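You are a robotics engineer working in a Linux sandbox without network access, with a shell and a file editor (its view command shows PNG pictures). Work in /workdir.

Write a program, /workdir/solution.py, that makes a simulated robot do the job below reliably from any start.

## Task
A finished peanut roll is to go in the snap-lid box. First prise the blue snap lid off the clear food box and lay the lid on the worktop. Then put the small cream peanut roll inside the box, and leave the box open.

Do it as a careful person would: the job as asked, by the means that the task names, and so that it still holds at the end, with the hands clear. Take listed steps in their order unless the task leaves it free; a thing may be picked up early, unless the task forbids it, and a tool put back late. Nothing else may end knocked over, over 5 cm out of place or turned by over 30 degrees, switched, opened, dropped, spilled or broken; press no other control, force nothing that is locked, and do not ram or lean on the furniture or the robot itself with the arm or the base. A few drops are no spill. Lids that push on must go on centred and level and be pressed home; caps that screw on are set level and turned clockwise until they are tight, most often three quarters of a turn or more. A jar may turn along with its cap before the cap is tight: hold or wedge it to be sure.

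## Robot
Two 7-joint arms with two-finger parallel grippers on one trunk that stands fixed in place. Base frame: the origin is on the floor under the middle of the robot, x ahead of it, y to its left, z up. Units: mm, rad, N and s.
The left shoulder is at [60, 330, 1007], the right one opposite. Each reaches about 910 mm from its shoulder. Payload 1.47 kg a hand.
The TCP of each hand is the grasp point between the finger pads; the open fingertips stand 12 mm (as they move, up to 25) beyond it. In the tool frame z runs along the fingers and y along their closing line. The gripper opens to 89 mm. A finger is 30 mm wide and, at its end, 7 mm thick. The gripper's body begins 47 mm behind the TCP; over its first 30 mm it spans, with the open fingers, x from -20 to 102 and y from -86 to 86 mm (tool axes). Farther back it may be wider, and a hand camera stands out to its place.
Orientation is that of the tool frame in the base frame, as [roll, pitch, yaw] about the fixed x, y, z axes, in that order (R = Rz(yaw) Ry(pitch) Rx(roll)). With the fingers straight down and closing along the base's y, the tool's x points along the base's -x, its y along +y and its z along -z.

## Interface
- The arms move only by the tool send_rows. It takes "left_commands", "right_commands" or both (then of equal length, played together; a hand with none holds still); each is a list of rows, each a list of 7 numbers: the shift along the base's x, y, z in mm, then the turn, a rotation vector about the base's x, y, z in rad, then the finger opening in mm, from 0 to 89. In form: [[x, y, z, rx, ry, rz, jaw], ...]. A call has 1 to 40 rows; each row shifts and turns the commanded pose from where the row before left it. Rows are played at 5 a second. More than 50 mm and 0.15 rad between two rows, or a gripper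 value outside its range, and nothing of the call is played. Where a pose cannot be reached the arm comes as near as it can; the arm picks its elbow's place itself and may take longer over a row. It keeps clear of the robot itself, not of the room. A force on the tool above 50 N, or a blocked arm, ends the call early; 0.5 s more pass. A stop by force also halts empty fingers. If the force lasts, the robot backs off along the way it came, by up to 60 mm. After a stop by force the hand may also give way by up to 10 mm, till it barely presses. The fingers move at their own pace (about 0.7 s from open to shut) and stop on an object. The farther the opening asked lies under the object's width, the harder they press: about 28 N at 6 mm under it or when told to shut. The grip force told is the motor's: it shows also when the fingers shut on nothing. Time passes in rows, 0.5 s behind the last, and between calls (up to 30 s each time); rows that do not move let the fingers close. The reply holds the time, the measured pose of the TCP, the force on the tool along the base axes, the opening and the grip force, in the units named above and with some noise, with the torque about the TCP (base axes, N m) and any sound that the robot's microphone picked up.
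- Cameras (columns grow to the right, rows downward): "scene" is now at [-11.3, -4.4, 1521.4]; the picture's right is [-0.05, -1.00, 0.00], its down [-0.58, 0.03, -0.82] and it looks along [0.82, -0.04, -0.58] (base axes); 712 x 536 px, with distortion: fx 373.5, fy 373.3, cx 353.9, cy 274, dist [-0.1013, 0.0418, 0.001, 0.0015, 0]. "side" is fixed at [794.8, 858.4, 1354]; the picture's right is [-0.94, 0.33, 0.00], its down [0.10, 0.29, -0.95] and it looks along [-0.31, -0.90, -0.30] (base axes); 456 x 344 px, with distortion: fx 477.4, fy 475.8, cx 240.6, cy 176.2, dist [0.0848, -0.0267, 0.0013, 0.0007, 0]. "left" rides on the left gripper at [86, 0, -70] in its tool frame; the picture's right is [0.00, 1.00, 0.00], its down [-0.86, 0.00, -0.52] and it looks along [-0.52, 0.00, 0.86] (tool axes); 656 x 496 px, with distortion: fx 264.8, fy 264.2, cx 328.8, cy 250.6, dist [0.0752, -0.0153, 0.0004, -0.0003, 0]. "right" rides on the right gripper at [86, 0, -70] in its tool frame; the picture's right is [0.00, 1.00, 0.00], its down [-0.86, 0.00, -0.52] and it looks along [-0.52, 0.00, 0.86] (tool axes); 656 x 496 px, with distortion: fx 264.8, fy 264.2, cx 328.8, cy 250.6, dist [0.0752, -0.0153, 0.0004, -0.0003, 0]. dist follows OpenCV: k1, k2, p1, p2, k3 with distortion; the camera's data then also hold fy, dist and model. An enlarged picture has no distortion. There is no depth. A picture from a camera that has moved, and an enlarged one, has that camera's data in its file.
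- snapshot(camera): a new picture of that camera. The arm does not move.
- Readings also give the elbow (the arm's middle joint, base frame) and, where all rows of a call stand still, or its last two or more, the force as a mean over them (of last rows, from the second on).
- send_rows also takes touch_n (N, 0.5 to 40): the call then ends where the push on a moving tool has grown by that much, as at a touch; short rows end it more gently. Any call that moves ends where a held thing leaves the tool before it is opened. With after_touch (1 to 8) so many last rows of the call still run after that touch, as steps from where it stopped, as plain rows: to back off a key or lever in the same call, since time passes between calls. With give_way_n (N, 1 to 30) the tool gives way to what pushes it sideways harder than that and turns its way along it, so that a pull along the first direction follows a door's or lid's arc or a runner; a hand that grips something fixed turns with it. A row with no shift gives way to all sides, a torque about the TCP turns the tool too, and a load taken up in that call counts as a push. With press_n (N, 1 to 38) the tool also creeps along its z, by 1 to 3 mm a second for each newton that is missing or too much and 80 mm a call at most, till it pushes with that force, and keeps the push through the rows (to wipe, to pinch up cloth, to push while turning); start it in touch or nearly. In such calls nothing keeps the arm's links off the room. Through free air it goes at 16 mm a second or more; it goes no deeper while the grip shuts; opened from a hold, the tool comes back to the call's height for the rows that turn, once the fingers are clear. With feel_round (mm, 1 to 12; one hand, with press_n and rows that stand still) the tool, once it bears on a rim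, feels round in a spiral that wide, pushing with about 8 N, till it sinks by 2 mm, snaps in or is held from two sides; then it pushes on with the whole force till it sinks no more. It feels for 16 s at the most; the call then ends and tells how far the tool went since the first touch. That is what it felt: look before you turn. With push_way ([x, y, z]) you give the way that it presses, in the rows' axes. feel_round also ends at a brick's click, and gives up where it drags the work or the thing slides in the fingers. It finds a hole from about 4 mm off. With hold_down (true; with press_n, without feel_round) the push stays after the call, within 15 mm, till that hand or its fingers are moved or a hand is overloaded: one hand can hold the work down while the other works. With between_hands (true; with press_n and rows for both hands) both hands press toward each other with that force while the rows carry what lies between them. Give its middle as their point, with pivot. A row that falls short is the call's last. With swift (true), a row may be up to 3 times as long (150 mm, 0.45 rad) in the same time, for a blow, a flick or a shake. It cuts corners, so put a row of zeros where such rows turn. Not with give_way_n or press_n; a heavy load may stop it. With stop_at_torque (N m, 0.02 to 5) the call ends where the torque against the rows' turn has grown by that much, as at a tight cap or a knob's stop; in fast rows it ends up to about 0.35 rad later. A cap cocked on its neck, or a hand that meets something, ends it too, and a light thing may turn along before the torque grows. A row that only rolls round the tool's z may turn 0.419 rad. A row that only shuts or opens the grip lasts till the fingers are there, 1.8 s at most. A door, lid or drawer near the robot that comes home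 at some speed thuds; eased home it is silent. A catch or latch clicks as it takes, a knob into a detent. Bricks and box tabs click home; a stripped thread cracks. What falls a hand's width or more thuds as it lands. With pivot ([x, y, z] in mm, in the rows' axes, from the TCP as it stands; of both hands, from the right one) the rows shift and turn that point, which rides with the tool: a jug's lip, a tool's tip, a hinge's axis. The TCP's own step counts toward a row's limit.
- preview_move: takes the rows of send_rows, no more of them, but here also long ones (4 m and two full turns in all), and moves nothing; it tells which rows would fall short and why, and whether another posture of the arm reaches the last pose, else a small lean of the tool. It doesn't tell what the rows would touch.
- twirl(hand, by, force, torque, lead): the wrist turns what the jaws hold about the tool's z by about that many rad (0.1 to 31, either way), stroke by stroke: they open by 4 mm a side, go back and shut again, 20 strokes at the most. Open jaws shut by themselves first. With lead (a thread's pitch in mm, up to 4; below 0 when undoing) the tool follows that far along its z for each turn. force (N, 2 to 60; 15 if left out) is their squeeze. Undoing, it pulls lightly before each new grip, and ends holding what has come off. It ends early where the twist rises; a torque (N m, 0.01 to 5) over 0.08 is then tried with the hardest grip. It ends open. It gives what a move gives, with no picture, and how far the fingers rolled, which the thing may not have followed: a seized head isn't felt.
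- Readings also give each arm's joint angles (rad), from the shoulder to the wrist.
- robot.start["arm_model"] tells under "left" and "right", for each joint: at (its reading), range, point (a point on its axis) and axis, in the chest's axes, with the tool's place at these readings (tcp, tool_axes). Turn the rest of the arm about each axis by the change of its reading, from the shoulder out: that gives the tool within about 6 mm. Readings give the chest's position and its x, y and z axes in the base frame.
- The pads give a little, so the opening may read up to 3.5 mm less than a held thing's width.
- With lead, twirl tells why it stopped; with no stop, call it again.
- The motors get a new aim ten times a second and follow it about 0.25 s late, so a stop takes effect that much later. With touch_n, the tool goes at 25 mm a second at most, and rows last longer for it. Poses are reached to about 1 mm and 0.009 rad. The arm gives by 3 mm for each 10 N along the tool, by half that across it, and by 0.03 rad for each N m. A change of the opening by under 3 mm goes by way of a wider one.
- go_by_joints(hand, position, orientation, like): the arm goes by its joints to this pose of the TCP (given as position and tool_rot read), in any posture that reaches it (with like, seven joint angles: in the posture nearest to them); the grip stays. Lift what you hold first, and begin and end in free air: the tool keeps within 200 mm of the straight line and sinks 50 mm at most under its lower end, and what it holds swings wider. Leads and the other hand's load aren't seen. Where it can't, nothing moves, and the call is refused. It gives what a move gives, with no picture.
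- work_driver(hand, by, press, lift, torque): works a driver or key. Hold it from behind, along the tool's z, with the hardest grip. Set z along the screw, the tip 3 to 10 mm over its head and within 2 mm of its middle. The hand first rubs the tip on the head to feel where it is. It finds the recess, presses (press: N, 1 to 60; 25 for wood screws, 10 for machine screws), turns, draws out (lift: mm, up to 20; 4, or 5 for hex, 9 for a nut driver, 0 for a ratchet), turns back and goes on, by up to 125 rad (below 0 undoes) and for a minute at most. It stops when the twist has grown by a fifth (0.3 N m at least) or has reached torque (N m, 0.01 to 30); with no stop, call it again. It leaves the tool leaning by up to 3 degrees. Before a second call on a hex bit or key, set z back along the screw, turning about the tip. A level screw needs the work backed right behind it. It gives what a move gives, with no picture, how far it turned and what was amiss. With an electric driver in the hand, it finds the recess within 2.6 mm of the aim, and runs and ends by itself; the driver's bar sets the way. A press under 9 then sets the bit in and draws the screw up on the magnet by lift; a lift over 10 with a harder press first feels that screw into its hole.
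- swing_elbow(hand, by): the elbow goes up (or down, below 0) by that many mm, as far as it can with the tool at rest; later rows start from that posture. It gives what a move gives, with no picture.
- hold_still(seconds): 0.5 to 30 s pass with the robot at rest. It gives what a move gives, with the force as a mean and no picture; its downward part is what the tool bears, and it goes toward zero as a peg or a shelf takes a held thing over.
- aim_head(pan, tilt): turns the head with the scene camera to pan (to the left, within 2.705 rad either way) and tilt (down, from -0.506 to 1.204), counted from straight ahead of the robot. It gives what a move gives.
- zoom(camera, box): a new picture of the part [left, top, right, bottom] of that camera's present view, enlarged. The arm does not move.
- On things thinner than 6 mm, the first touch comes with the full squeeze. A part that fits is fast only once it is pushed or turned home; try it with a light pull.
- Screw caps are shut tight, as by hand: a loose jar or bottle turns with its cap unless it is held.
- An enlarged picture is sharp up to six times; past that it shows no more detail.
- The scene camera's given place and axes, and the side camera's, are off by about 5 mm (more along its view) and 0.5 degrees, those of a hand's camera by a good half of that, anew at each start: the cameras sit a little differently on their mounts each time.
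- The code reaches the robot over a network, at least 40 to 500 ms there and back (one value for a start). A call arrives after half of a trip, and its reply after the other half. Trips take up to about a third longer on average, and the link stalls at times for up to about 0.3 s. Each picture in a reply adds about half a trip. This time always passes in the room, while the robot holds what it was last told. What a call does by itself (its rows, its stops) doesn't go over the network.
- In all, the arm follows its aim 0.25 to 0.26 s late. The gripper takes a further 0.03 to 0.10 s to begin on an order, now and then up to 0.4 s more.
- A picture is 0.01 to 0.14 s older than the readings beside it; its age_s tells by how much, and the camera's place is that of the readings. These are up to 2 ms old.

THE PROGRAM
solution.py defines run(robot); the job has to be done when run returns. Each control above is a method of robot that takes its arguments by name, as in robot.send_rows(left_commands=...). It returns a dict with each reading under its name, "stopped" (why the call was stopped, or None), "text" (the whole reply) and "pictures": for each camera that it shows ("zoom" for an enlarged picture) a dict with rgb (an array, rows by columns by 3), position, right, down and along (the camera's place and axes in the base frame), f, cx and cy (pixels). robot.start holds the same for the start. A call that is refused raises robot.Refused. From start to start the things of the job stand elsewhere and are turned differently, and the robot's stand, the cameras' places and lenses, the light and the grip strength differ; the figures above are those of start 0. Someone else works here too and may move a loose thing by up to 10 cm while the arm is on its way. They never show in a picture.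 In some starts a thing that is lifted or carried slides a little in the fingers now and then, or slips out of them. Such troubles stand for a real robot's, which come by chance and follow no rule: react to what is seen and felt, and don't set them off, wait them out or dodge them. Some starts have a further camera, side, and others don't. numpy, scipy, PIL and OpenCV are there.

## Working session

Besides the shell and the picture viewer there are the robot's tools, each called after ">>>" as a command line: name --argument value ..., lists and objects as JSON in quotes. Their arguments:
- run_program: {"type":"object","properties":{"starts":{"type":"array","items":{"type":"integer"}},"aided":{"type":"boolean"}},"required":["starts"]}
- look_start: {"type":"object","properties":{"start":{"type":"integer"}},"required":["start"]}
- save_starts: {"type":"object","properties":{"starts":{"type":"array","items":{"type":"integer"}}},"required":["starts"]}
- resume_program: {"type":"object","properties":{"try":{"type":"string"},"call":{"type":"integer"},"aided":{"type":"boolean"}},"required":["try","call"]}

Start 0 reads:
time: 0.0
left_position: [378.8, 99.1, 1143.5]
left_tool_rot: [-3.142, 0.0, -3.142]
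left_wrist_force: [0.1, 0.0, 0.1]
left_torque: [0.01, -0.01, 0.01]
left_gripper_width: 88.6
left_finger_force: 0.1
left_joint angles: [0.826, -0.258, -0.164, 1.798, -0.042, 1.599, -2.475]
left_elbow: [50.3, 354.7, 1307.1]
right_position: [319.5, -226.5, 1147.2]
right_tool_rot: [-3.141, 0.0, 3.141]
right_wrist_force: [0.0, -0.2, 0.4]
right_torque: [-0.02, -0.02, 0.01]
right_gripper_width: 88.9
right_finger_force: 0.1
right_joint angles: [1.176, -0.737, -0.449, 2.054, -0.302, 1.765, -2.367]
right_elbow: [19.1, -490.5, 1256.9]
chest position: [-0.2, -0.2, 1007.1]
chest axes: [[1.0, 0.0, 0.0], [0.0, 1.0, 0.0], [0.0, 0.0, 1.0]]
head pan, tilt: [-0.049, 0.614]
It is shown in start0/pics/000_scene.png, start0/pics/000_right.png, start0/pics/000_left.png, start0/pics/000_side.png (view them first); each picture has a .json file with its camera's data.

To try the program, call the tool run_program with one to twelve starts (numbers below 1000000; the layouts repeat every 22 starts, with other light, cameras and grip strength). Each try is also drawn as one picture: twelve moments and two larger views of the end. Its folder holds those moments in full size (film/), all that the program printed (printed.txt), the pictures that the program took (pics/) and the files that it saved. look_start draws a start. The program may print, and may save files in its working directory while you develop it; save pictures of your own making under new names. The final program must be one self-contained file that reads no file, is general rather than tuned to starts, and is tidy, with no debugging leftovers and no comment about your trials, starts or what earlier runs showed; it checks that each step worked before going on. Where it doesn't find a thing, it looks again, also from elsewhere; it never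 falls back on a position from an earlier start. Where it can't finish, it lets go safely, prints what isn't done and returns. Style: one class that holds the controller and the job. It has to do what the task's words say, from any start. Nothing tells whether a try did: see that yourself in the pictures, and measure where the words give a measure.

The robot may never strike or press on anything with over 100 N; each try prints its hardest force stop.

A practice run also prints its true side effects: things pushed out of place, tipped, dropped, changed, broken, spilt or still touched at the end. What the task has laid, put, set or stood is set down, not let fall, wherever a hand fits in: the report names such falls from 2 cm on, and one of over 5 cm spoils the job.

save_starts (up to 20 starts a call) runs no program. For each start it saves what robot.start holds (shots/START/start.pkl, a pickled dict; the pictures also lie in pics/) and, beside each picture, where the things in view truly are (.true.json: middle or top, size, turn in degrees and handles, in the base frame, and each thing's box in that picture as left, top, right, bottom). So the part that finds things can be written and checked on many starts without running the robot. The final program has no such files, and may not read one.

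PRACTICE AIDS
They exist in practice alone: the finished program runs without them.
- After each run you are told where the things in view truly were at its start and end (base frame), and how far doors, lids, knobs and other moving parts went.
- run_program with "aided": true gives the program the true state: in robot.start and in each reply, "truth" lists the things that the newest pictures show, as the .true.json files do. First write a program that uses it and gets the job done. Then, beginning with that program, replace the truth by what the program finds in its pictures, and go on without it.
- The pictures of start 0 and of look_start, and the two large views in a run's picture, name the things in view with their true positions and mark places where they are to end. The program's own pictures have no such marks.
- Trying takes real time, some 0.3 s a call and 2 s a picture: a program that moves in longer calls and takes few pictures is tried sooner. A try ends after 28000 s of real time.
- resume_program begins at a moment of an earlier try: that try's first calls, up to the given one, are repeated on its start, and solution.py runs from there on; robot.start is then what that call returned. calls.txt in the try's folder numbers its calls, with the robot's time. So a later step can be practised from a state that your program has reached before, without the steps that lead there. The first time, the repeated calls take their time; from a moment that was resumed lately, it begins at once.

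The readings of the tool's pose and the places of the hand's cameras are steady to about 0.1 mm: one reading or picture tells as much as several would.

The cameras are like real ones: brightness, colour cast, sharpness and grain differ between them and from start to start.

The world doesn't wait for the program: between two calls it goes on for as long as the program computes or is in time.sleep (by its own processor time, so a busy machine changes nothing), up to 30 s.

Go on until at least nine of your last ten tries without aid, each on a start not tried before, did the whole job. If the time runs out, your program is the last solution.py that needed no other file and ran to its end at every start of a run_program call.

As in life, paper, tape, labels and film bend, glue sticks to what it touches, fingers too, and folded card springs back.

```bash
cd /workdir; ls -laR . | head -50; cat start0/pics/*.json; nproc; free -g; python3 -c "import cv2, scipy, numpy; print(cv2.__version__, scipy.__version__, numpy.__version__)"; pip list 2>/dev/null
```

```text
.:
total 16
drwxr-xr-x  4 agent agent 4096 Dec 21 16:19 .
drwxr-xr-x 22 root  root  4096 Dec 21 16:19 ..
drwxr-xr-x  2 agent agent 4096 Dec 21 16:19 pics
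drwxr-xr-x  3 agent agent 4096 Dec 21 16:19 start0

./pics:
total 8
drwxr-xr-x 2 agent agent 4096 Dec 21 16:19 .
drwxr-xr-x 4 agent agent 4096 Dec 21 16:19 ..

./start0:
total 12
drwxr-xr-x 3 agent agent 4096 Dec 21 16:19 .
drwxr-xr-x 4 agent agent 4096 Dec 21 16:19 ..
drwxr-xr-x 2 agent agent 4096 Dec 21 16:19 pics

./start0/pics:
total 1520
drwxr-xr-x 2 agent agent   4096 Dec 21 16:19 .
drwxr-xr-x 3 agent agent   4096 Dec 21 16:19 ..
-rw-r--r-- 1 agent agent    268 Jan  1  1970 000_left.json
-rw-r--r-- 1 agent agent 442229 Jan  1  1970 000_left.png
-rw-r--r-- 1 agent agent    271 Jan  1  1970 000_right.json
-rw-r--r-- 1 agent agent 389452 Jan  1  1970 000_right.png
-rw-r--r-- 1 agent agent    272 Jan  1  1970 000_scene.json
-rw-r--r-- 1 agent agent 478645 Jan  1  1970 000_scene.png
-rw-r--r-- 1 agent agent    274 Jan  1  1970 000_side.json
-rw-r--r-- 1 agent agent 214476 Jan  1  1970 000_side.png
{"position": [293.1, 98.1, 1213.7], "right": [-0.0012, 1.0, 0.0002], "down": [0.8553, 0.001, 0.518], "along": [0.518, 0.0008, -0.8553], "f": 264.8, "cx": 328.8, "cy": 250.6, "fy": 264.2, "dist": [0.0752, -0.0153, 0.0004, -0.0003, 0], "model": "radial", "age_s": 0.041}{"position": [233.6, -227.2, 1218.6], "right": [-0.0014, 1.0, 0.0004], "down": [0.8553, 0.001, 0.5181], "along": [0.5181, 0.001, -0.8553], "f": 264.8, "cx": 328.8, "cy": 250.6, "fy": 264.2, "dist": [0.0752, -0.0153, 0.0004, -0.0003, 0], "model": "radial", "age_s": 0.042}{"position": [-11.3, -4.4, 1521.4], "right": [-0.0481, -0.9988, 0.0], "down": [-0.5764, 0.0278, -0.8167], "along": [0.8158, -0.0393, -0.577], "f": 373.5, "cx": 353.9, "cy": 274.0, "fy": 373.3, "dist": [-0.1013, 0.0418, 0.001, 0.0015, 0], "model": "radial", "age_s": 0.024}{"position": [794.8, 858.4, 1354.0], "right": [-0.9446, 0.3282, 0.0], "down":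 [0.0993, 0.2858, -0.9531], "along": [-0.3129, -0.9003, -0.3026], "f": 477.4, "cx": 240.6, "cy": 176.2, "fy": 475.8, "dist": [0.0848, -0.0267, 0.0013, 0.0007, 0], "model": "radial", "age_s": 0.057}2
               total        used        free      shared  buff/cache   available
Mem:               3           0           3           0           0           3
Swap:              0           0           0
4.12.0 1.16.1 2.3.5
```

View /workdir/start0/pics/000_scene.png

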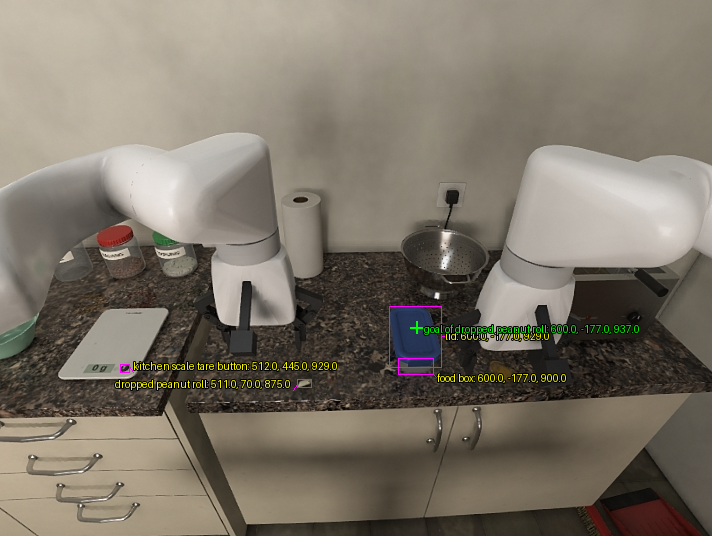

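View /workdir/start0/pics/000_right.png

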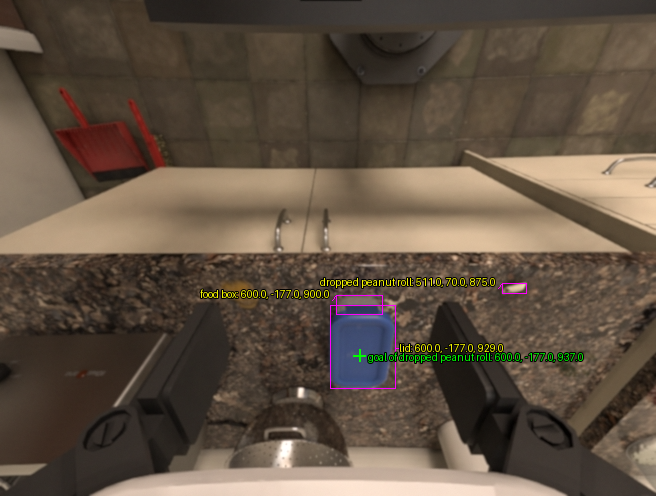

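View /workdir/start0/pics/000_left.png

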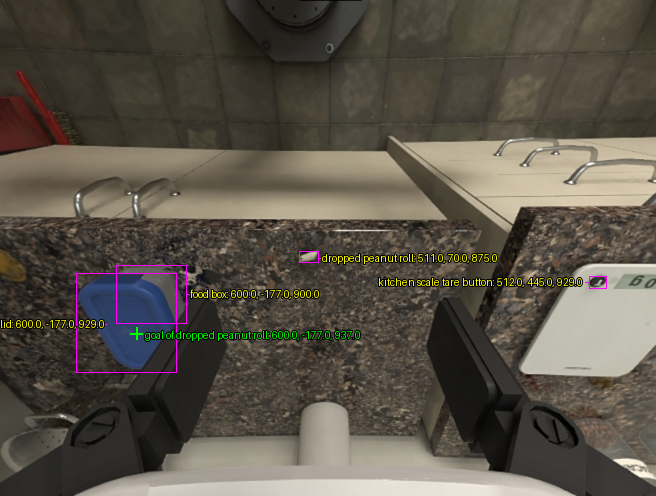

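View /workdir/start0/pics/000_side.png

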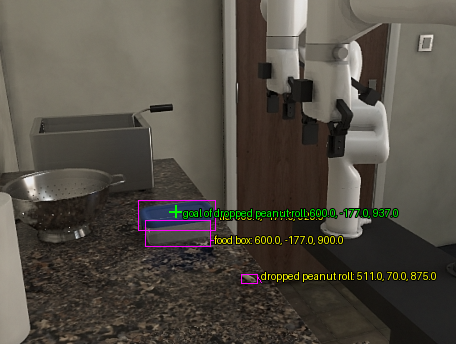

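>>> save_starts --starts '[0,1,2,3,4,5,6,7,8,9,10,11,12,13,14,15,16,17,18,19]'

```text
shots/0: start.pkl, pics/000_scene.true.json, pics/000_right.true.json, pics/000_left.true.json, pics/000_side.true.json
shots/1: start.pkl, pics/000_scene.true.json, pics/000_right.true.json, pics/000_left.true.json, pics/000_side.true.json
shots/2: start.pkl, pics/000_scene.true.json, pics/000_right.true.json, pics/000_left.true.json, pics/000_side.true.json
shots/3: start.pkl, pics/000_scene.true.json, pics/000_right.true.json, pics/000_left.true.json, pics/000_side.true.json
shots/4: start.pkl, pics/000_scene.true.json, pics/000_right.true.json, pics/000_left.true.json, pics/000_side.true.json
shots/5: start.pkl, pics/000_scene.true.json, pics/000_right.true.json, pics/000_left.true.json, pics/000_side.true.json
shots/6: start.pkl, pics/000_scene.true.json, pics/000_right.true.json, pics/000_left.true.json, pics/000_side.true.json
shots/7: start.pkl, pics/000_scene.true.json, pics/000_right.true.json, pics/000_left.true.json, pics/000_side.true.json
shots/8: start.pkl, pics/000_scene.true.json, pics/000_right.true.json, pics/000_left.true.json, pics/000_side.true.json
shots/9: start.pkl, pics/000_scene.true.json, pics/000_right.true.json, pics/000_left.true.json, pics/000_side.true.json
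shots/10: start.pkl, pics/000_scene.true.json, pics/000_right.true.json, pics/000_left.true.json, pics/000_side.true.json
shots/11: start.pkl, pics/000_scene.true.json, pics/000_right.true.json, pics/000_left.true.json, pics/000_side.true.json
shots/12: start.pkl, pics/000_scene.true.json, pics/000_right.true.json, pics/000_left.true.json, pics/000_side.true.json
shots/13: start.pkl, pics/000_scene.true.json, pics/000_right.true.json, pics/000_left.true.json, pics/000_side.true.json
shots/14: start.pkl, pics/000_scene.true.json, pics/000_right.true.json, pics/000_left.true.json, pics/000_side.true.json
shots/15: start.pkl, pics/000_scene.true.json, pics/000_right.true.json, pics/000_left.true.json, pics/000_side.true.json
shots/16: start.pkl, pics/000_scene.true.json, pics/000_right.true.json, pics/000_left.true.json, pics/000_side.true.json
shots/17: start.pkl, pics/000_scene.true.json, pics/000_right.true.json, pics/000_left.true.json, pics/000_side.true.json
shots/18: start.pkl, pics/000_scene.true.json, pics/000_right.true.json, pics/000_left.true.json, pics/000_side.true.json
shots/19: start.pkl, pics/000_scene.true.json, pics/000_right.true.json, pics/000_left.true.json, pics/000_side.true.json
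```

```bash
cd /workdir; ls shots/0 shots/0/pics; cat shots/0/pics/000_scene.true.json; echo; python3 -c "
import pickle
d=pickle.load(open('shots/0/start.pkl','rb'))
for k,v in d.items():
    if k=='pictures':
        for c,p in v.items(): print(c,{a:(b if a!='rgb' else b.shape) for a,b in p.items()})
    else: print(k,':',v)
"
```

```text
shots/0:
pics
start.pkl

shots/0/pics:
000_left.json
000_left.png
000_left.true.json
000_right.json
000_right.png
000_right.true.json
000_scene.json
000_scene.png
000_scene.true.json
000_side.json
000_side.png
000_side.true.json
{"time_s": 0.0, "things": [{"name": "food box", "centre": [600.0, -177.0, 900.0], "size": [162.0, 90.0, 61.0], "yaw": 0.0, "tilt": 0, "foot_top_z": [870.0, 931.0], "box": [398, 358, 433, 374]}, {"name": "frying cupboard worktop", "top": [758.0, -280.0, 870.0], "size": [1192.0, 560.0], "yaw": -90.0}, {"name": "dropped peanut roll", "centre": [511.0, 70.0, 875.0], "size": [37.0, 12.0, 9.0], "yaw": 111.0, "tilt": 6, "foot_top_z": [869.0, 880.0], "box": [297, 379, 311, 387]}, {"name": "lid", "centre": [600.0, -177.0, 929.0], "size": [170.0, 98.0, 17.0], "yaw": 0.0, "tilt": 0, "foot_top_z": [921.0, 938.0], "box": [389, 306, 441, 367]}, {"name": "kitchen scale tare button", "centre": [512.0, 445.0, 929.0], "handles": [[512.0, 445.0, 931.0]], "moves": "slides", "axis": [0.0, 0.0, -1.0], "now": -0.0, "shut_open": [0.0, 2.0], "box": [120, 364, 129, 372]}]}
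stopped : None
text : time: 0.0
left_position: [378.8, 99.1, 1143.5]
left_tool_rot: [-3.142, 0.0, -3.142]
left_wrist_force: [0.1, 0.0, 0.1]
left_torque: [0.01, -0.01, 0.01]
left_gripper_width: 88.6
left_finger_force: 0.1
left_joint angles: [0.826, -0.258, -0.164, 1.798, -0.042, 1.599, -2.475]
left_elbow: [50.3, 354.7, 1307.1]
right_position: [319.5, -226.5, 1147.2]
right_tool_rot: [-3.141, 0.0, 3.141]
right_wrist_force: [0.0, -0.2, 0.4]
right_torque: [-0.02, -0.02, 0.01]
right_gripper_width: 88.9
right_finger_force: 0.1
right_joint angles: [1.176, -0.737, -0.449, 2.054, -0.302, 1.765, -2.367]
right_elbow: [19.1, -490.5, 1256.9]
chest position: [-0.2, -0.2, 1007.1]
chest axes: [[1.0, 0.0, 0.0], [0.0, 1.0, 0.0], [0.0, 0.0, 1.0]]
head pan, tilt: [-0.049, 0.614]
time : 0.0
left_position : [378.8, 99.1, 1143.5]
left_tool_rot : [-3.142, 0.0, -3.142]
left_wrist_force : [0.1, 0.0, 0.1]
left_torque : [0.01, -0.01, 0.01]
left_gripper_width : 88.6
left_finger_force : 0.1
left_joint angles : [0.826, -0.258, -0.164, 1.798, -0.042, 1.599, -2.475]
left_elbow : [50.3, 354.7, 1307.1]
right_position : [319.5, -226.5, 1147.2]
right_tool_rot : [-3.141, 0.0, 3.141]
right_wrist_force : [0.0, -0.2, 0.4]
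right_torque : [-0.02, -0.02, 0.01]
right_gripper_width : 88.9
right_finger_force : 0.1
right_joint angles : [1.176, -0.737, -0.449, 2.054, -0.302, 1.765, -2.367]
right_elbow : [19.1, -490.5, 1256.9]
chest position : [-0.2, -0.2, 1007.1]
chest axes : [[1.0, 0.0, 0.0], [0.0, 1.0, 0.0], [0.0, 0.0, 1.0]]
head pan, tilt : [-0.049, 0.614]
scene {'position': array([ -11.3,   -4.4, 1521.4]), 'right': array([-0.0481, -0.9988,  0.    ]), 'down': array([-0.5764,  0.0278, -0.8167]), 'along': array([ 0.8158, -0.0393, -0.577 ]), 'f': 373.5, 'cx': 353.9, 'cy': 274.0, 'fy': 373.3, 'dist': array([-0.1013,  0.0418,  0.001 ,  0.0015,  0.    ]), 'model': 'radial', 'age_s': 0.024, 'rgb': (536, 712, 3)}
right {'position': array([ 233.6, -227.2, 1218.6]), 'right': array([-1.4e-03,  1.0e+00,  4.0e-04]), 'down': array([0.8553, 0.001 , 0.5181]), 'along': array([ 0.5181,  0.001 , -0.8553]), 'f': 264.8, 'cx': 328.8, 'cy': 250.6, 'fy': 264.2, 'dist': array([ 0.0752, -0.0153,  0.0004, -0.0003,  0.    ]), 'model': 'radial', 'age_s': 0.042, 'rgb': (496, 656, 3)}
left {'position': array([ 293.1,   98.1, 1213.7]), 'right': array([-1.2e-03,  1.0e+00,  2.0e-04]), 'down': array([0.8553, 0.001 , 0.518 ]), 'along': array([ 5.180e-01,  8.000e-04, -8.553e-01]), 'f': 264.8, 'cx': 328.8, 'cy': 250.6, 'fy': 264.2, 'dist': array([ 0.0752, -0.0153,  0.0004, -0.0003,  0.    ]), 'model': 'radial', 'age_s': 0.041, 'rgb': (496, 656, 3)}
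side {'position': array([ 794.8,  858.4, 1354. ]), 'right': array([-0.9446,  0.3282,  0.    ]), 'down': array([ 0.0993,  0.2858, -0.9531]), 'along': array([-0.3129, -0.9003, -0.3026]), 'f': 477.4, 'cx': 240.6, 'cy': 176.2, 'fy': 475.8, 'dist': array([ 0.0848, -0.0267,  0.0013,  0.0007,  0.    ]), 'model': 'radial', 'age_s': 0.057, 'rgb': (344, 456, 3)}
arm_model : {'left': {'at': [0.82572, -0.25744, -0.16354, 1.79751, -0.04136, 1.59802, -2.47523], 'range': [[-3.05433, 3.05433], [-2.02458, 2.05949], [-3.05433, 3.05433], [-0.05236, 3.15905], [-3.05433, 3.05433], [-1.65806, 3.10669], [-3.05433, 3.05433]], 'point': [[60.0, 330.0, 0.0], [60.0, 330.0, 0.0], [9.4, 384.8, 283.3], [49.7, 353.8, 296.5], [319.1, 146.0, 383.4], [319.1, 146.0, 383.4], [378.9, 99.0, 286.4]], 'axis': [[0.0, 0.0, -1.0], [0.7351, 0.678, 0.0], [0.1726, -0.1872, -0.967], [0.6185, 0.7847, -0.0415], [-0.7858, 0.6179, -0.0275], [0.6182, 0.7861, -0.0001], [-0.0001, 0.0002, 1.0]], 'slides': [False, False, False, False, False, False, False], 'tcp': [378.9, 99.0, 136.6], 'tool_axes': [[-1.0, 0.0, -0.0001], [0.0, 1.0, -0.0002], [0.0001, -0.0002, -1.0]]}, 'right': {'at': [1.17618, -0.73705, -0.44855, 2.05443, -0.30142, 1.76383, -2.36754], 'range': [[-3.05433, 3.05433], [-2.02458, 2.05949], [-3.05433, 3.05433], [-0.05236, 3.15905], [-3.05433, 3.05433], [-1.65806, 3.10669], [-3.05433, 3.05433]], 'point': [[60.0, -330.0, 0.0], [60.0, -330.0, 0.0], [-15.7, -511.8, 216.9], [18.8, -488.2, 248.7], [265.0, -279.6, 387.1], [265.0, -279.6, 387.1], [319.4, -226.4, 290.1]], 'axis': [[0.0, 0.0, 1.0], [-0.9232, 0.3844, 0.0], [-0.2584, -0.6205, 0.7404], [-0.7084, 0.6428, 0.2915], [0.7016, 0.6862, 0.192], [-0.6992, 0.7149, 0.0001], [0.0001, 0.0002, -1.0]], 'slides': [False, False, False, False, False, False, False], 'tcp': [319.4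, -226.4, 140.3], 'tool_axes': [[-1.0, -0.0002, -0.0001], [-0.0002, 1.0, 0.0002], [0.0001, 0.0002, -1.0]]}}
```

```bash
cd /workdir; python3 -c "
import json,glob,pickle
for s in range(20):
    seen={}
    for f in glob.glob(f'shots/{s}/pics/*.true.json'):
        d=json.load(open(f))
        items = d if isinstance(d,list) else d.get('things',d)
        for t in items:
            seen[t['name']]={k:v for k,v in t.items() if k not in('name','box')}
    st=pickle.load(open(f'shots/{s}/start.pkl','rb'))
    print(s, st['left_position'], st['right_position'], st['chest position'], list(st['pictures']))
    for k,v in seen.items(): print('    ',k,v)
"
```

```text
0 [378.8, 99.1, 1143.5] [319.5, -226.5, 1147.2] [-0.2, -0.2, 1007.1] ['scene', 'right', 'left', 'side']
     food box {'centre': [600.0, -177.0, 900.0], 'size': [162.0, 90.0, 61.0], 'yaw': 0.0, 'tilt': 0, 'foot_top_z': [870.0, 931.0]}
     frying cupboard worktop {'top': [758.0, -280.0, 870.0], 'size': [1192.0, 560.0], 'yaw': -90.0}
     dropped peanut roll {'centre': [511.0, 70.0, 875.0], 'size': [37.0, 12.0, 9.0], 'yaw': 111.0, 'tilt': 6, 'foot_top_z': [869.0, 880.0]}
     lid {'centre': [600.0, -177.0, 929.0], 'size': [170.0, 98.0, 17.0], 'yaw': 0.0, 'tilt': 0, 'foot_top_z': [921.0, 938.0]}
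     kitchen scale tare button {'centre': [512.0, 445.0, 929.0], 'handles': [[512.0, 445.0, 931.0]], 'moves': 'slides', 'axis': [0.0, 0.0, -1.0], 'now': -0.0, 'shut_open': [0.0, 2.0]}
1 [345.5, 184.4, 1170.4] [350.8, -174.1, 1151.2] [-0.1, -0.1, 1007.0] ['scene', 'right', 'left', 'side']
     food box {'centre': [600.0, -51.0, 900.0], 'size': [162.0, 90.0, 61.0], 'yaw': 0.0, 'tilt': 0, 'foot_top_z': [870.0, 931.0]}
     frying cupboard worktop {'top': [758.0, -230.0, 870.0], 'size': [1192.0, 560.0], 'yaw': -90.0}
     dropped peanut roll {'centre': [625.0, 198.0, 875.0], 'size': [37.0, 12.0, 9.0], 'yaw': 150.0, 'tilt': 6, 'foot_top_z': [869.0, 880.0]}
     lid {'centre': [600.0, -51.0, 929.0], 'size': [170.0, 98.0, 17.0], 'yaw': 0.0, 'tilt': 0, 'foot_top_z': [921.0, 938.0]}
     kitchen scale tare button {'centre': [512.0, 495.0, 929.0], 'handles': [[512.0, 495.0, 931.0]], 'moves': 'slides', 'axis': [0.0, 0.0, -1.0], 'now': -0.0, 'shut_open': [0.0, 2.0]}
2 [341.7, 191.5, 1172.5] [387.2, -57.3, 1202.2] [0.1, -0.1, 1007.0] ['scene', 'right', 'left', 'side']
     food box {'centre': [650.0, 47.0, 900.0], 'size': [162.0, 90.0, 61.0], 'yaw': 0.0, 'tilt': 0, 'foot_top_z': [870.0, 931.0]}
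     frying cupboard worktop {'top': [808.0, -230.0, 870.0], 'size': [1192.0, 560.0], 'yaw': -90.0}
     dropped peanut roll {'centre': [702.0, 324.0, 875.0], 'size': [37.0, 12.0, 9.0], 'yaw': 2.0, 'tilt': 6, 'foot_top_z': [869.0, 880.0]}
     lid {'centre': [650.0, 47.0, 929.0], 'size': [170.0, 98.0, 17.0], 'yaw': 0.0, 'tilt': 0, 'foot_top_z': [921.0, 938.0]}
     kitchen scale tare button {'centre': [562.0, 495.0, 929.0], 'handles': [[562.0, 495.0, 931.0]], 'moves': 'slides', 'axis': [0.0, 0.0, -1.0], 'now': -0.0, 'shut_open': [0.0, 2.0]}
3 [376.7, 107.3, 1240.7] [344.2, -186.6, 1245.8] [0.0, 0.1, 1006.9] ['scene', 'right', 'left', 'side']
     food box {'centre': [600.0, -113.0, 900.0], 'size': [162.0, 90.0, 61.0], 'yaw': 0.0, 'tilt': 0, 'foot_top_z': [870.0, 931.0]}
     frying cupboard worktop {'top': [758.0, -230.0, 870.0], 'size': [1192.0, 560.0], 'yaw': -90.0}
     dropped peanut roll {'centre': [506.0, 199.0, 875.0], 'size': [37.0, 12.0, 9.0], 'yaw': -82.0, 'tilt': 6, 'foot_top_z': [869.0, 880.0]}
     lid {'centre': [600.0, -113.0, 929.0], 'size': [170.0, 98.0, 17.0], 'yaw': 0.0, 'tilt': 0, 'foot_top_z': [921.0, 938.0]}
4 [362.8, 147.1, 1229.2] [354.3, -167.0, 1167.9] [-0.1, 0.0, 1006.9] ['scene', 'right', 'left', 'side']
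     food box {'centre': [600.0, -85.0, 900.0], 'size': [162.0, 90.0, 61.0], 'yaw': 0.0, 'tilt': 0, 'foot_top_z': [870.0, 931.0]}
     frying cupboard worktop {'top': [758.0, -280.0, 870.0], 'size': [1192.0, 560.0], 'yaw': -90.0}
     dropped peanut roll {'centre': [658.0, 183.0, 875.0], 'size': [37.0, 12.0, 9.0], 'yaw': -89.0, 'tilt': 6, 'foot_top_z': [869.0, 880.0]}
     lid {'centre': [600.0, -85.0, 929.0], 'size': [170.0, 98.0, 17.0], 'yaw': 0.0, 'tilt': 0, 'foot_top_z': [921.0, 938.0]}
     kitchen scale tare button {'centre': [512.0, 445.0, 929.0], 'handles': [[512.0, 445.0, 931.0]], 'moves': 'slides', 'axis': [0.0, 0.0, -1.0], 'now': -0.0, 'shut_open': [0.0, 2.0]}
5 [376.9, 104.7, 1223.6] [314.5, -233.2, 1154.9] [-0.0, 0.0, 1007.0] ['scene', 'right', 'left', 'side']
     food box {'centre': [600.0, -171.0, 900.0], 'size': [162.0, 90.0, 61.0], 'yaw': 0.0, 'tilt': 0, 'foot_top_z': [870.0, 931.0]}
     frying cupboard worktop {'top': [758.0, -330.0, 870.0], 'size': [1192.0, 560.0], 'yaw': -90.0}
     dropped peanut roll {'centre': [657.0, 137.0, 875.0], 'size': [37.0, 12.0, 9.0], 'yaw': -65.0, 'tilt': 6, 'foot_top_z': [869.0, 880.0]}
     lid {'centre': [600.0, -171.0, 929.0], 'size': [170.0, 98.0, 17.0], 'yaw': 0.0, 'tilt': 0, 'foot_top_z': [921.0, 938.0]}
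     kitchen scale tare button {'centre': [512.0, 395.0, 929.0], 'handles': [[512.0, 395.0, 931.0]], 'moves': 'slides', 'axis': [0.0, 0.0, -1.0], 'now': -0.0, 'shut_open': [0.0, 2.0]}
6 [311.6, 74.3, 1235.0] [328.7, -212.9, 1191.6] [0.0, -0.0, 1007.0] ['scene', 'right', 'left', 'side']
     food box {'centre': [600.0, -178.0, 900.0], 'size': [162.0, 90.0, 61.0], 'yaw': 0.0, 'tilt': 0, 'foot_top_z': [870.0, 931.0]}
     frying cupboard worktop {'top': [758.0, -230.0, 870.0], 'size': [1192.0, 560.0], 'yaw': -90.0}
     dropped peanut roll {'centre': [602.0, -3.0, 875.0], 'size': [37.0, 12.0, 9.0], 'yaw': 55.0, 'tilt': 6, 'foot_top_z': [869.0, 880.0]}
     lid {'centre': [600.0, -178.0, 929.0], 'size': [170.0, 98.0, 17.0], 'yaw': 0.0, 'tilt': 0, 'foot_top_z': [921.0, 938.0]}
7 [341.8, 190.8, 1175.6] [371.6, -123.6, 1232.6] [-0.2, 0.2, 1006.9] ['scene', 'right', 'left', 'side']
     food box {'centre': [594.0, 0.0, 900.0], 'size': [162.0, 90.0, 61.0], 'yaw': 0.0, 'tilt': 0, 'foot_top_z': [870.0, 931.0]}
     frying cupboard worktop {'top': [808.0, -230.0, 870.0], 'size': [1192.0, 560.0], 'yaw': -90.0}
     dropped peanut roll {'centre': [594.0, 327.0, 875.0], 'size': [37.0, 12.0, 9.0], 'yaw': 104.0, 'tilt': 6, 'foot_top_z': [869.0, 880.0]}
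     lid {'centre': [594.0, 0.0, 929.0], 'size': [170.0, 98.0, 17.0], 'yaw': 0.0, 'tilt': 0, 'foot_top_z': [921.0, 938.0]}
     kitchen scale tare button {'centre': [562.0, 495.0, 929.0], 'handles': [[562.0, 495.0, 931.0]], 'moves': 'slides', 'axis': [0.0, 0.0, -1.0], 'now': -0.0, 'shut_open': [0.0, 2.0]}
8 [339.1, 196.2, 1201.0] [369.7, -129.6, 1149.4] [0.1, 0.1, 1006.9] ['scene', 'right', 'left', 'side']
     food box {'centre': [592.0, -50.0, 900.0], 'size': [162.0, 90.0, 61.0], 'yaw': 0.0, 'tilt': 0, 'foot_top_z': [870.0, 931.0]}
     frying cupboard worktop {'top': [808.0, -280.0, 870.0], 'size': [1192.0, 560.0], 'yaw': -90.0}
     dropped peanut roll {'centre': [553.0, 290.0, 875.0], 'size': [37.0, 12.0, 9.0], 'yaw': -99.0, 'tilt': 6, 'foot_top_z': [869.0, 880.0]}
     lid {'centre': [592.0, -50.0, 929.0], 'size': [170.0, 98.0, 17.0], 'yaw': 0.0, 'tilt': 0, 'foot_top_z': [921.0, 938.0]}
     kitchen scale tare button {'centre': [562.0, 445.0, 929.0], 'handles': [[562.0, 445.0, 931.0]], 'moves': 'slides', 'axis': [0.0, 0.0, -1.0], 'now': -0.0, 'shut_open': [0.0, 2.0]}
9 [365.5, 140.1, 1193.7] [347.0, -181.3, 1189.6] [0.2, 0.2, 1006.9] ['scene', 'right', 'left', 'side']
     food box {'centre': [600.0, -134.0, 900.0], 'size': [162.0, 90.0, 61.0], 'yaw': 0.0, 'tilt': 0, 'foot_top_z': [870.0, 931.0]}
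     frying cupboard worktop {'top': [758.0, -230.0, 870.0], 'size': [1192.0, 560.0], 'yaw': -90.0}
     dropped peanut roll {'centre': [546.0, 146.0, 875.0], 'size': [37.0, 12.0, 9.0], 'yaw': -54.0, 'tilt': 6, 'foot_top_z': [869.0, 880.0]}
     lid {'centre': [600.0, -134.0, 929.0], 'size': [170.0, 98.0, 17.0], 'yaw': 0.0, 'tilt': 0, 'foot_top_z': [921.0, 938.0]}
10 [364.4, 143.3, 1191.2] [336.6, -200.0, 1243.4] [-0.2, -0.0, 1007.0] ['scene', 'right', 'left', 'side']
     food box {'centre': [600.0, -110.0, 900.0], 'size': [162.0, 90.0, 61.0], 'yaw': 0.0, 'tilt': 0, 'foot_top_z': [870.0, 931.0]}
     frying cupboard worktop {'top': [758.0, -280.0, 870.0], 'size': [1192.0, 560.0], 'yaw': -90.0}
     dropped peanut roll {'centre': [480.0, 167.0, 875.0], 'size': [37.0, 12.0, 9.0], 'yaw': 81.0, 'tilt': 6, 'foot_top_z': [869.0, 880.0]}
     lid {'centre': [600.0, -110.0, 929.0], 'size': [170.0, 98.0, 17.0], 'yaw': 0.0, 'tilt': 0, 'foot_top_z': [921.0, 938.0]}
     kitchen scale tare button {'centre': [512.0, 445.0, 929.0], 'handles': [[512.0, 445.0, 931.0]], 'moves': 'slides', 'axis': [0.0, 0.0, -1.0], 'now': -0.0, 'shut_open': [0.0, 2.0]}
11 [373.5, 117.3, 1168.4] [347.8, -179.5, 1247.7] [0.1, 0.2, 1007.1] ['scene', 'right', 'left', 'side']
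     food box {'centre': [600.0, -53.0, 900.0], 'size': [162.0, 90.0, 61.0], 'yaw': 0.0, 'tilt': 0, 'foot_top_z': [870.0, 931.0]}
     frying cupboard worktop {'top': [758.0, -330.0, 870.0], 'size': [1192.0, 560.0], 'yaw': -90.0}
     dropped peanut roll {'centre': [547.0, -154.0, 875.0], 'size': [37.0, 12.0, 9.0], 'yaw': -90.0, 'tilt': 6, 'foot_top_z': [869.0, 880.0]}
     lid {'centre': [600.0, -53.0, 929.0], 'size': [170.0, 98.0, 17.0], 'yaw': 0.0, 'tilt': 0, 'foot_top_z': [921.0, 938.0]}
     kitchen scale tare button {'centre': [512.0, 395.0, 929.0], 'handles': [[512.0, 395.0, 931.0]], 'moves': 'slides', 'axis': [0.0, 0.0, -1.0], 'now': -0.0, 'shut_open': [0.0, 2.0]}
12 [375.6, 111.1, 1222.5] [335.3, -202.1, 1177.8] [0.1, 0.1, 1007.1] ['scene', 'right', 'left', 'side']
     food box {'centre': [650.0, -134.0, 900.0], 'size': [162.0, 90.0, 61.0], 'yaw': 0.0, 'tilt': 0, 'foot_top_z': [870.0, 931.0]}
     frying cupboard worktop {'top': [808.0, -230.0, 870.0], 'size': [1192.0, 560.0], 'yaw': -90.0}
     dropped peanut roll {'centre': [591.0, 41.0, 875.0], 'size': [37.0, 12.0, 9.0], 'yaw': 58.0, 'tilt': 6, 'foot_top_z': [869.0, 880.0]}
     lid {'centre': [650.0, -134.0, 929.0], 'size': [170.0, 98.0, 17.0], 'yaw': 0.0, 'tilt': 0, 'foot_top_z': [921.0, 938.0]}
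13 [317.6, 42.8, 1148.2] [321.3, -223.8, 1191.2] [-0.0, -0.0, 1007.1] ['scene', 'right', 'left', 'side']
     food box {'centre': [600.0, -193.0, 900.0], 'size': [162.0, 90.0, 61.0], 'yaw': 0.0, 'tilt': 0, 'foot_top_z': [870.0, 931.0]}
     frying cupboard worktop {'top': [758.0, -330.0, 870.0], 'size': [1192.0, 560.0], 'yaw': -90.0}
     dropped peanut roll {'centre': [671.0, -101.0, 875.0], 'size': [37.0, 12.0, 9.0], 'yaw': 113.0, 'tilt': 6, 'foot_top_z': [869.0, 880.0]}
     lid {'centre': [600.0, -193.0, 929.0], 'size': [170.0, 98.0, 17.0], 'yaw': 0.0, 'tilt': 0, 'foot_top_z': [921.0, 938.0]}
14 [361.8, 149.9, 1150.5] [350.4, -174.5, 1187.1] [-0.0, -0.2, 1007.1] ['scene', 'right', 'left', 'side']
     food box {'centre': [600.0, -82.0, 900.0], 'size': [162.0, 90.0, 61.0], 'yaw': 0.0, 'tilt': 0, 'foot_top_z': [870.0, 931.0]}
     frying cupboard worktop {'top': [758.0, -230.0, 870.0], 'size': [1192.0, 560.0], 'yaw': -90.0}
     dropped peanut roll {'centre': [649.0, 153.0, 875.0], 'size': [37.0, 12.0, 9.0], 'yaw': 21.0, 'tilt': 6, 'foot_top_z': [869.0, 880.0]}
     lid {'centre': [600.0, -82.0, 929.0], 'size': [170.0, 98.0, 17.0], 'yaw': 0.0, 'tilt': 0, 'foot_top_z': [921.0, 938.0]}
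     kitchen scale tare button {'centre': [512.0, 495.0, 929.0], 'handles': [[512.0, 495.0, 931.0]], 'moves': 'slides', 'axis': [0.0, 0.0, -1.0], 'now': -0.0, 'shut_open': [0.0, 2.0]}
15 [386.6, 62.7, 1218.9] [312.0, -236.6, 1155.8] [0.1, 0.1, 1007.0] ['scene', 'right', 'left', 'side']
     food box {'centre': [600.0, -143.0, 900.0], 'size': [162.0, 90.0, 61.0], 'yaw': 0.0, 'tilt': 0, 'foot_top_z': [870.0, 931.0]}
     frying cupboard worktop {'top': [758.0, -330.0, 870.0], 'size': [1192.0, 560.0], 'yaw': -90.0}
     dropped peanut roll {'centre': [563.0, -244.0, 875.0], 'size': [37.0, 12.0, 9.0], 'yaw': 144.0, 'tilt': 6, 'foot_top_z': [869.0, 880.0]}
     lid {'centre': [600.0, -143.0, 929.0], 'size': [170.0, 98.0, 17.0], 'yaw': 0.0, 'tilt': 0, 'foot_top_z': [921.0, 938.0]}
16 [363.9, 144.4, 1240.7] [363.7, -145.3, 1169.2] [-0.0, 0.0, 1006.9] ['scene', 'right', 'left', 'side']
     food box {'centre': [556.0, -50.0, 900.0], 'size': [162.0, 90.0, 61.0], 'yaw': 0.0, 'tilt': 0, 'foot_top_z': [870.0, 931.0]}
     frying cupboard worktop {'top': [758.0, -280.0, 870.0], 'size': [1192.0, 560.0], 'yaw': -90.0}
     dropped peanut roll {'centre': [726.0, 104.0, 875.0], 'size': [37.0, 12.0, 9.0], 'yaw': -169.0, 'tilt': 6, 'foot_top_z': [869.0, 880.0]}
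     lid {'centre': [556.0, -50.0, 929.0], 'size': [170.0, 98.0, 17.0], 'yaw': 0.0, 'tilt': 0, 'foot_top_z': [921.0, 938.0]}
17 [379.6, 95.7, 1157.2] [343.6, -187.6, 1175.3] [0.0, -0.1, 1006.9] ['scene', 'right', 'left', 'side']
     food box {'centre': [527.0, -50.0, 900.0], 'size': [162.0, 90.0, 61.0], 'yaw': 0.0, 'tilt': 0, 'foot_top_z': [870.0, 931.0]}
     frying cupboard worktop {'top': [758.0, -280.0, 870.0], 'size': [1192.0, 560.0], 'yaw': -90.0}
     dropped peanut roll {'centre': [507.0, 35.0, 875.0], 'size': [37.0, 12.0, 9.0], 'yaw': -179.0, 'tilt': 6, 'foot_top_z': [869.0, 880.0]}
     lid {'centre': [527.0, -50.0, 929.0], 'size': [170.0, 98.0, 17.0], 'yaw': 0.0, 'tilt': 0, 'foot_top_z': [921.0, 938.0]}
     kitchen scale tare button {'centre': [512.0, 445.0, 929.0], 'handles': [[512.0, 445.0, 931.0]], 'moves': 'slides', 'axis': [0.0, 0.0, -1.0], 'now': -0.0, 'shut_open': [0.0, 2.0]}
18 [379.8, 95.3, 1214.5] [329.5, -212.0, 1189.8] [0.1, 0.3, 1007.0] ['scene', 'right', 'left', 'side']
     food box {'centre': [600.0, -153.0, 900.0], 'size': [162.0, 90.0, 61.0], 'yaw': 0.0, 'tilt': 0, 'foot_top_z': [870.0, 931.0]}
     frying cupboard worktop {'top': [758.0, -230.0, 870.0], 'size': [1192.0, 560.0], 'yaw': -90.0}
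     dropped peanut roll {'centre': [613.0, 72.0, 875.0], 'size': [37.0, 12.0, 9.0], 'yaw': -162.0, 'tilt': 6, 'foot_top_z': [869.0, 880.0]}
     lid {'centre': [600.0, -153.0, 929.0], 'size': [170.0, 98.0, 17.0], 'yaw': 0.0, 'tilt': 0, 'foot_top_z': [921.0, 938.0]}
19 [378.8, 99.0, 1186.6] [332.6, -206.7, 1202.6] [0.0, 0.0, 1006.8] ['scene', 'right', 'left', 'side']
     food box {'centre': [650.0, -183.0, 900.0], 'size': [162.0, 90.0, 61.0], 'yaw': 0.0, 'tilt': 0, 'foot_top_z': [870.0, 931.0]}
     frying cupboard worktop {'top': [808.0, -280.0, 870.0], 'size': [1192.0, 560.0], 'yaw': -90.0}
     dropped peanut roll {'centre': [695.0, 90.0, 875.0], 'size': [37.0, 12.0, 9.0], 'yaw': 88.0, 'tilt': 6, 'foot_top_z': [869.0, 880.0]}
     lid {'centre': [650.0, -183.0, 929.0], 'size': [170.0, 98.0, 17.0], 'yaw': 0.0, 'tilt': 0, 'foot_top_z': [921.0, 938.0]}
```

```bash
cd /workdir; mkdir -p dev; python3 -c "
import cv2,numpy as np
for name,rng in (('a',range(0,9)),('b',range(9,20))):
    ims=[]
    for s in rng:
        im=cv2.imread(f'shots/{s}/pics/000_scene.png')
        print(s,im.shape)
        im=cv2.resize(im,(712,536))[150:450,:]
        cv2.putText(im,str(s),(5,25),0,1,(0,255,255),2)
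        ims.append(im)
    while len(ims)%3: ims.append(ims[0]*0)
    cv2.imwrite(f'dev/m{name}.jpg',np.vstack([np.hstack(ims[i:i+3]) for i in range(0,len(ims),3)]))
"
```

```text
0 (536, 712, 3)
1 (536, 712, 3)
2 (536, 712, 3)
3 (536, 712, 3)
4 (536, 712, 3)
5 (536, 712, 3)
6 (536, 712, 3)
7 (536, 712, 3)
8 (536, 712, 3)
9 (536, 712, 3)
10 (536, 712, 3)
11 (536, 712, 3)
12 (536, 712, 3)
13 (536, 712, 3)
14 (536, 712, 3)
15 (536, 712, 3)
16 (536, 712, 3)
17 (536, 712, 3)
18 (536, 712, 3)
19 (536, 712, 3)
```

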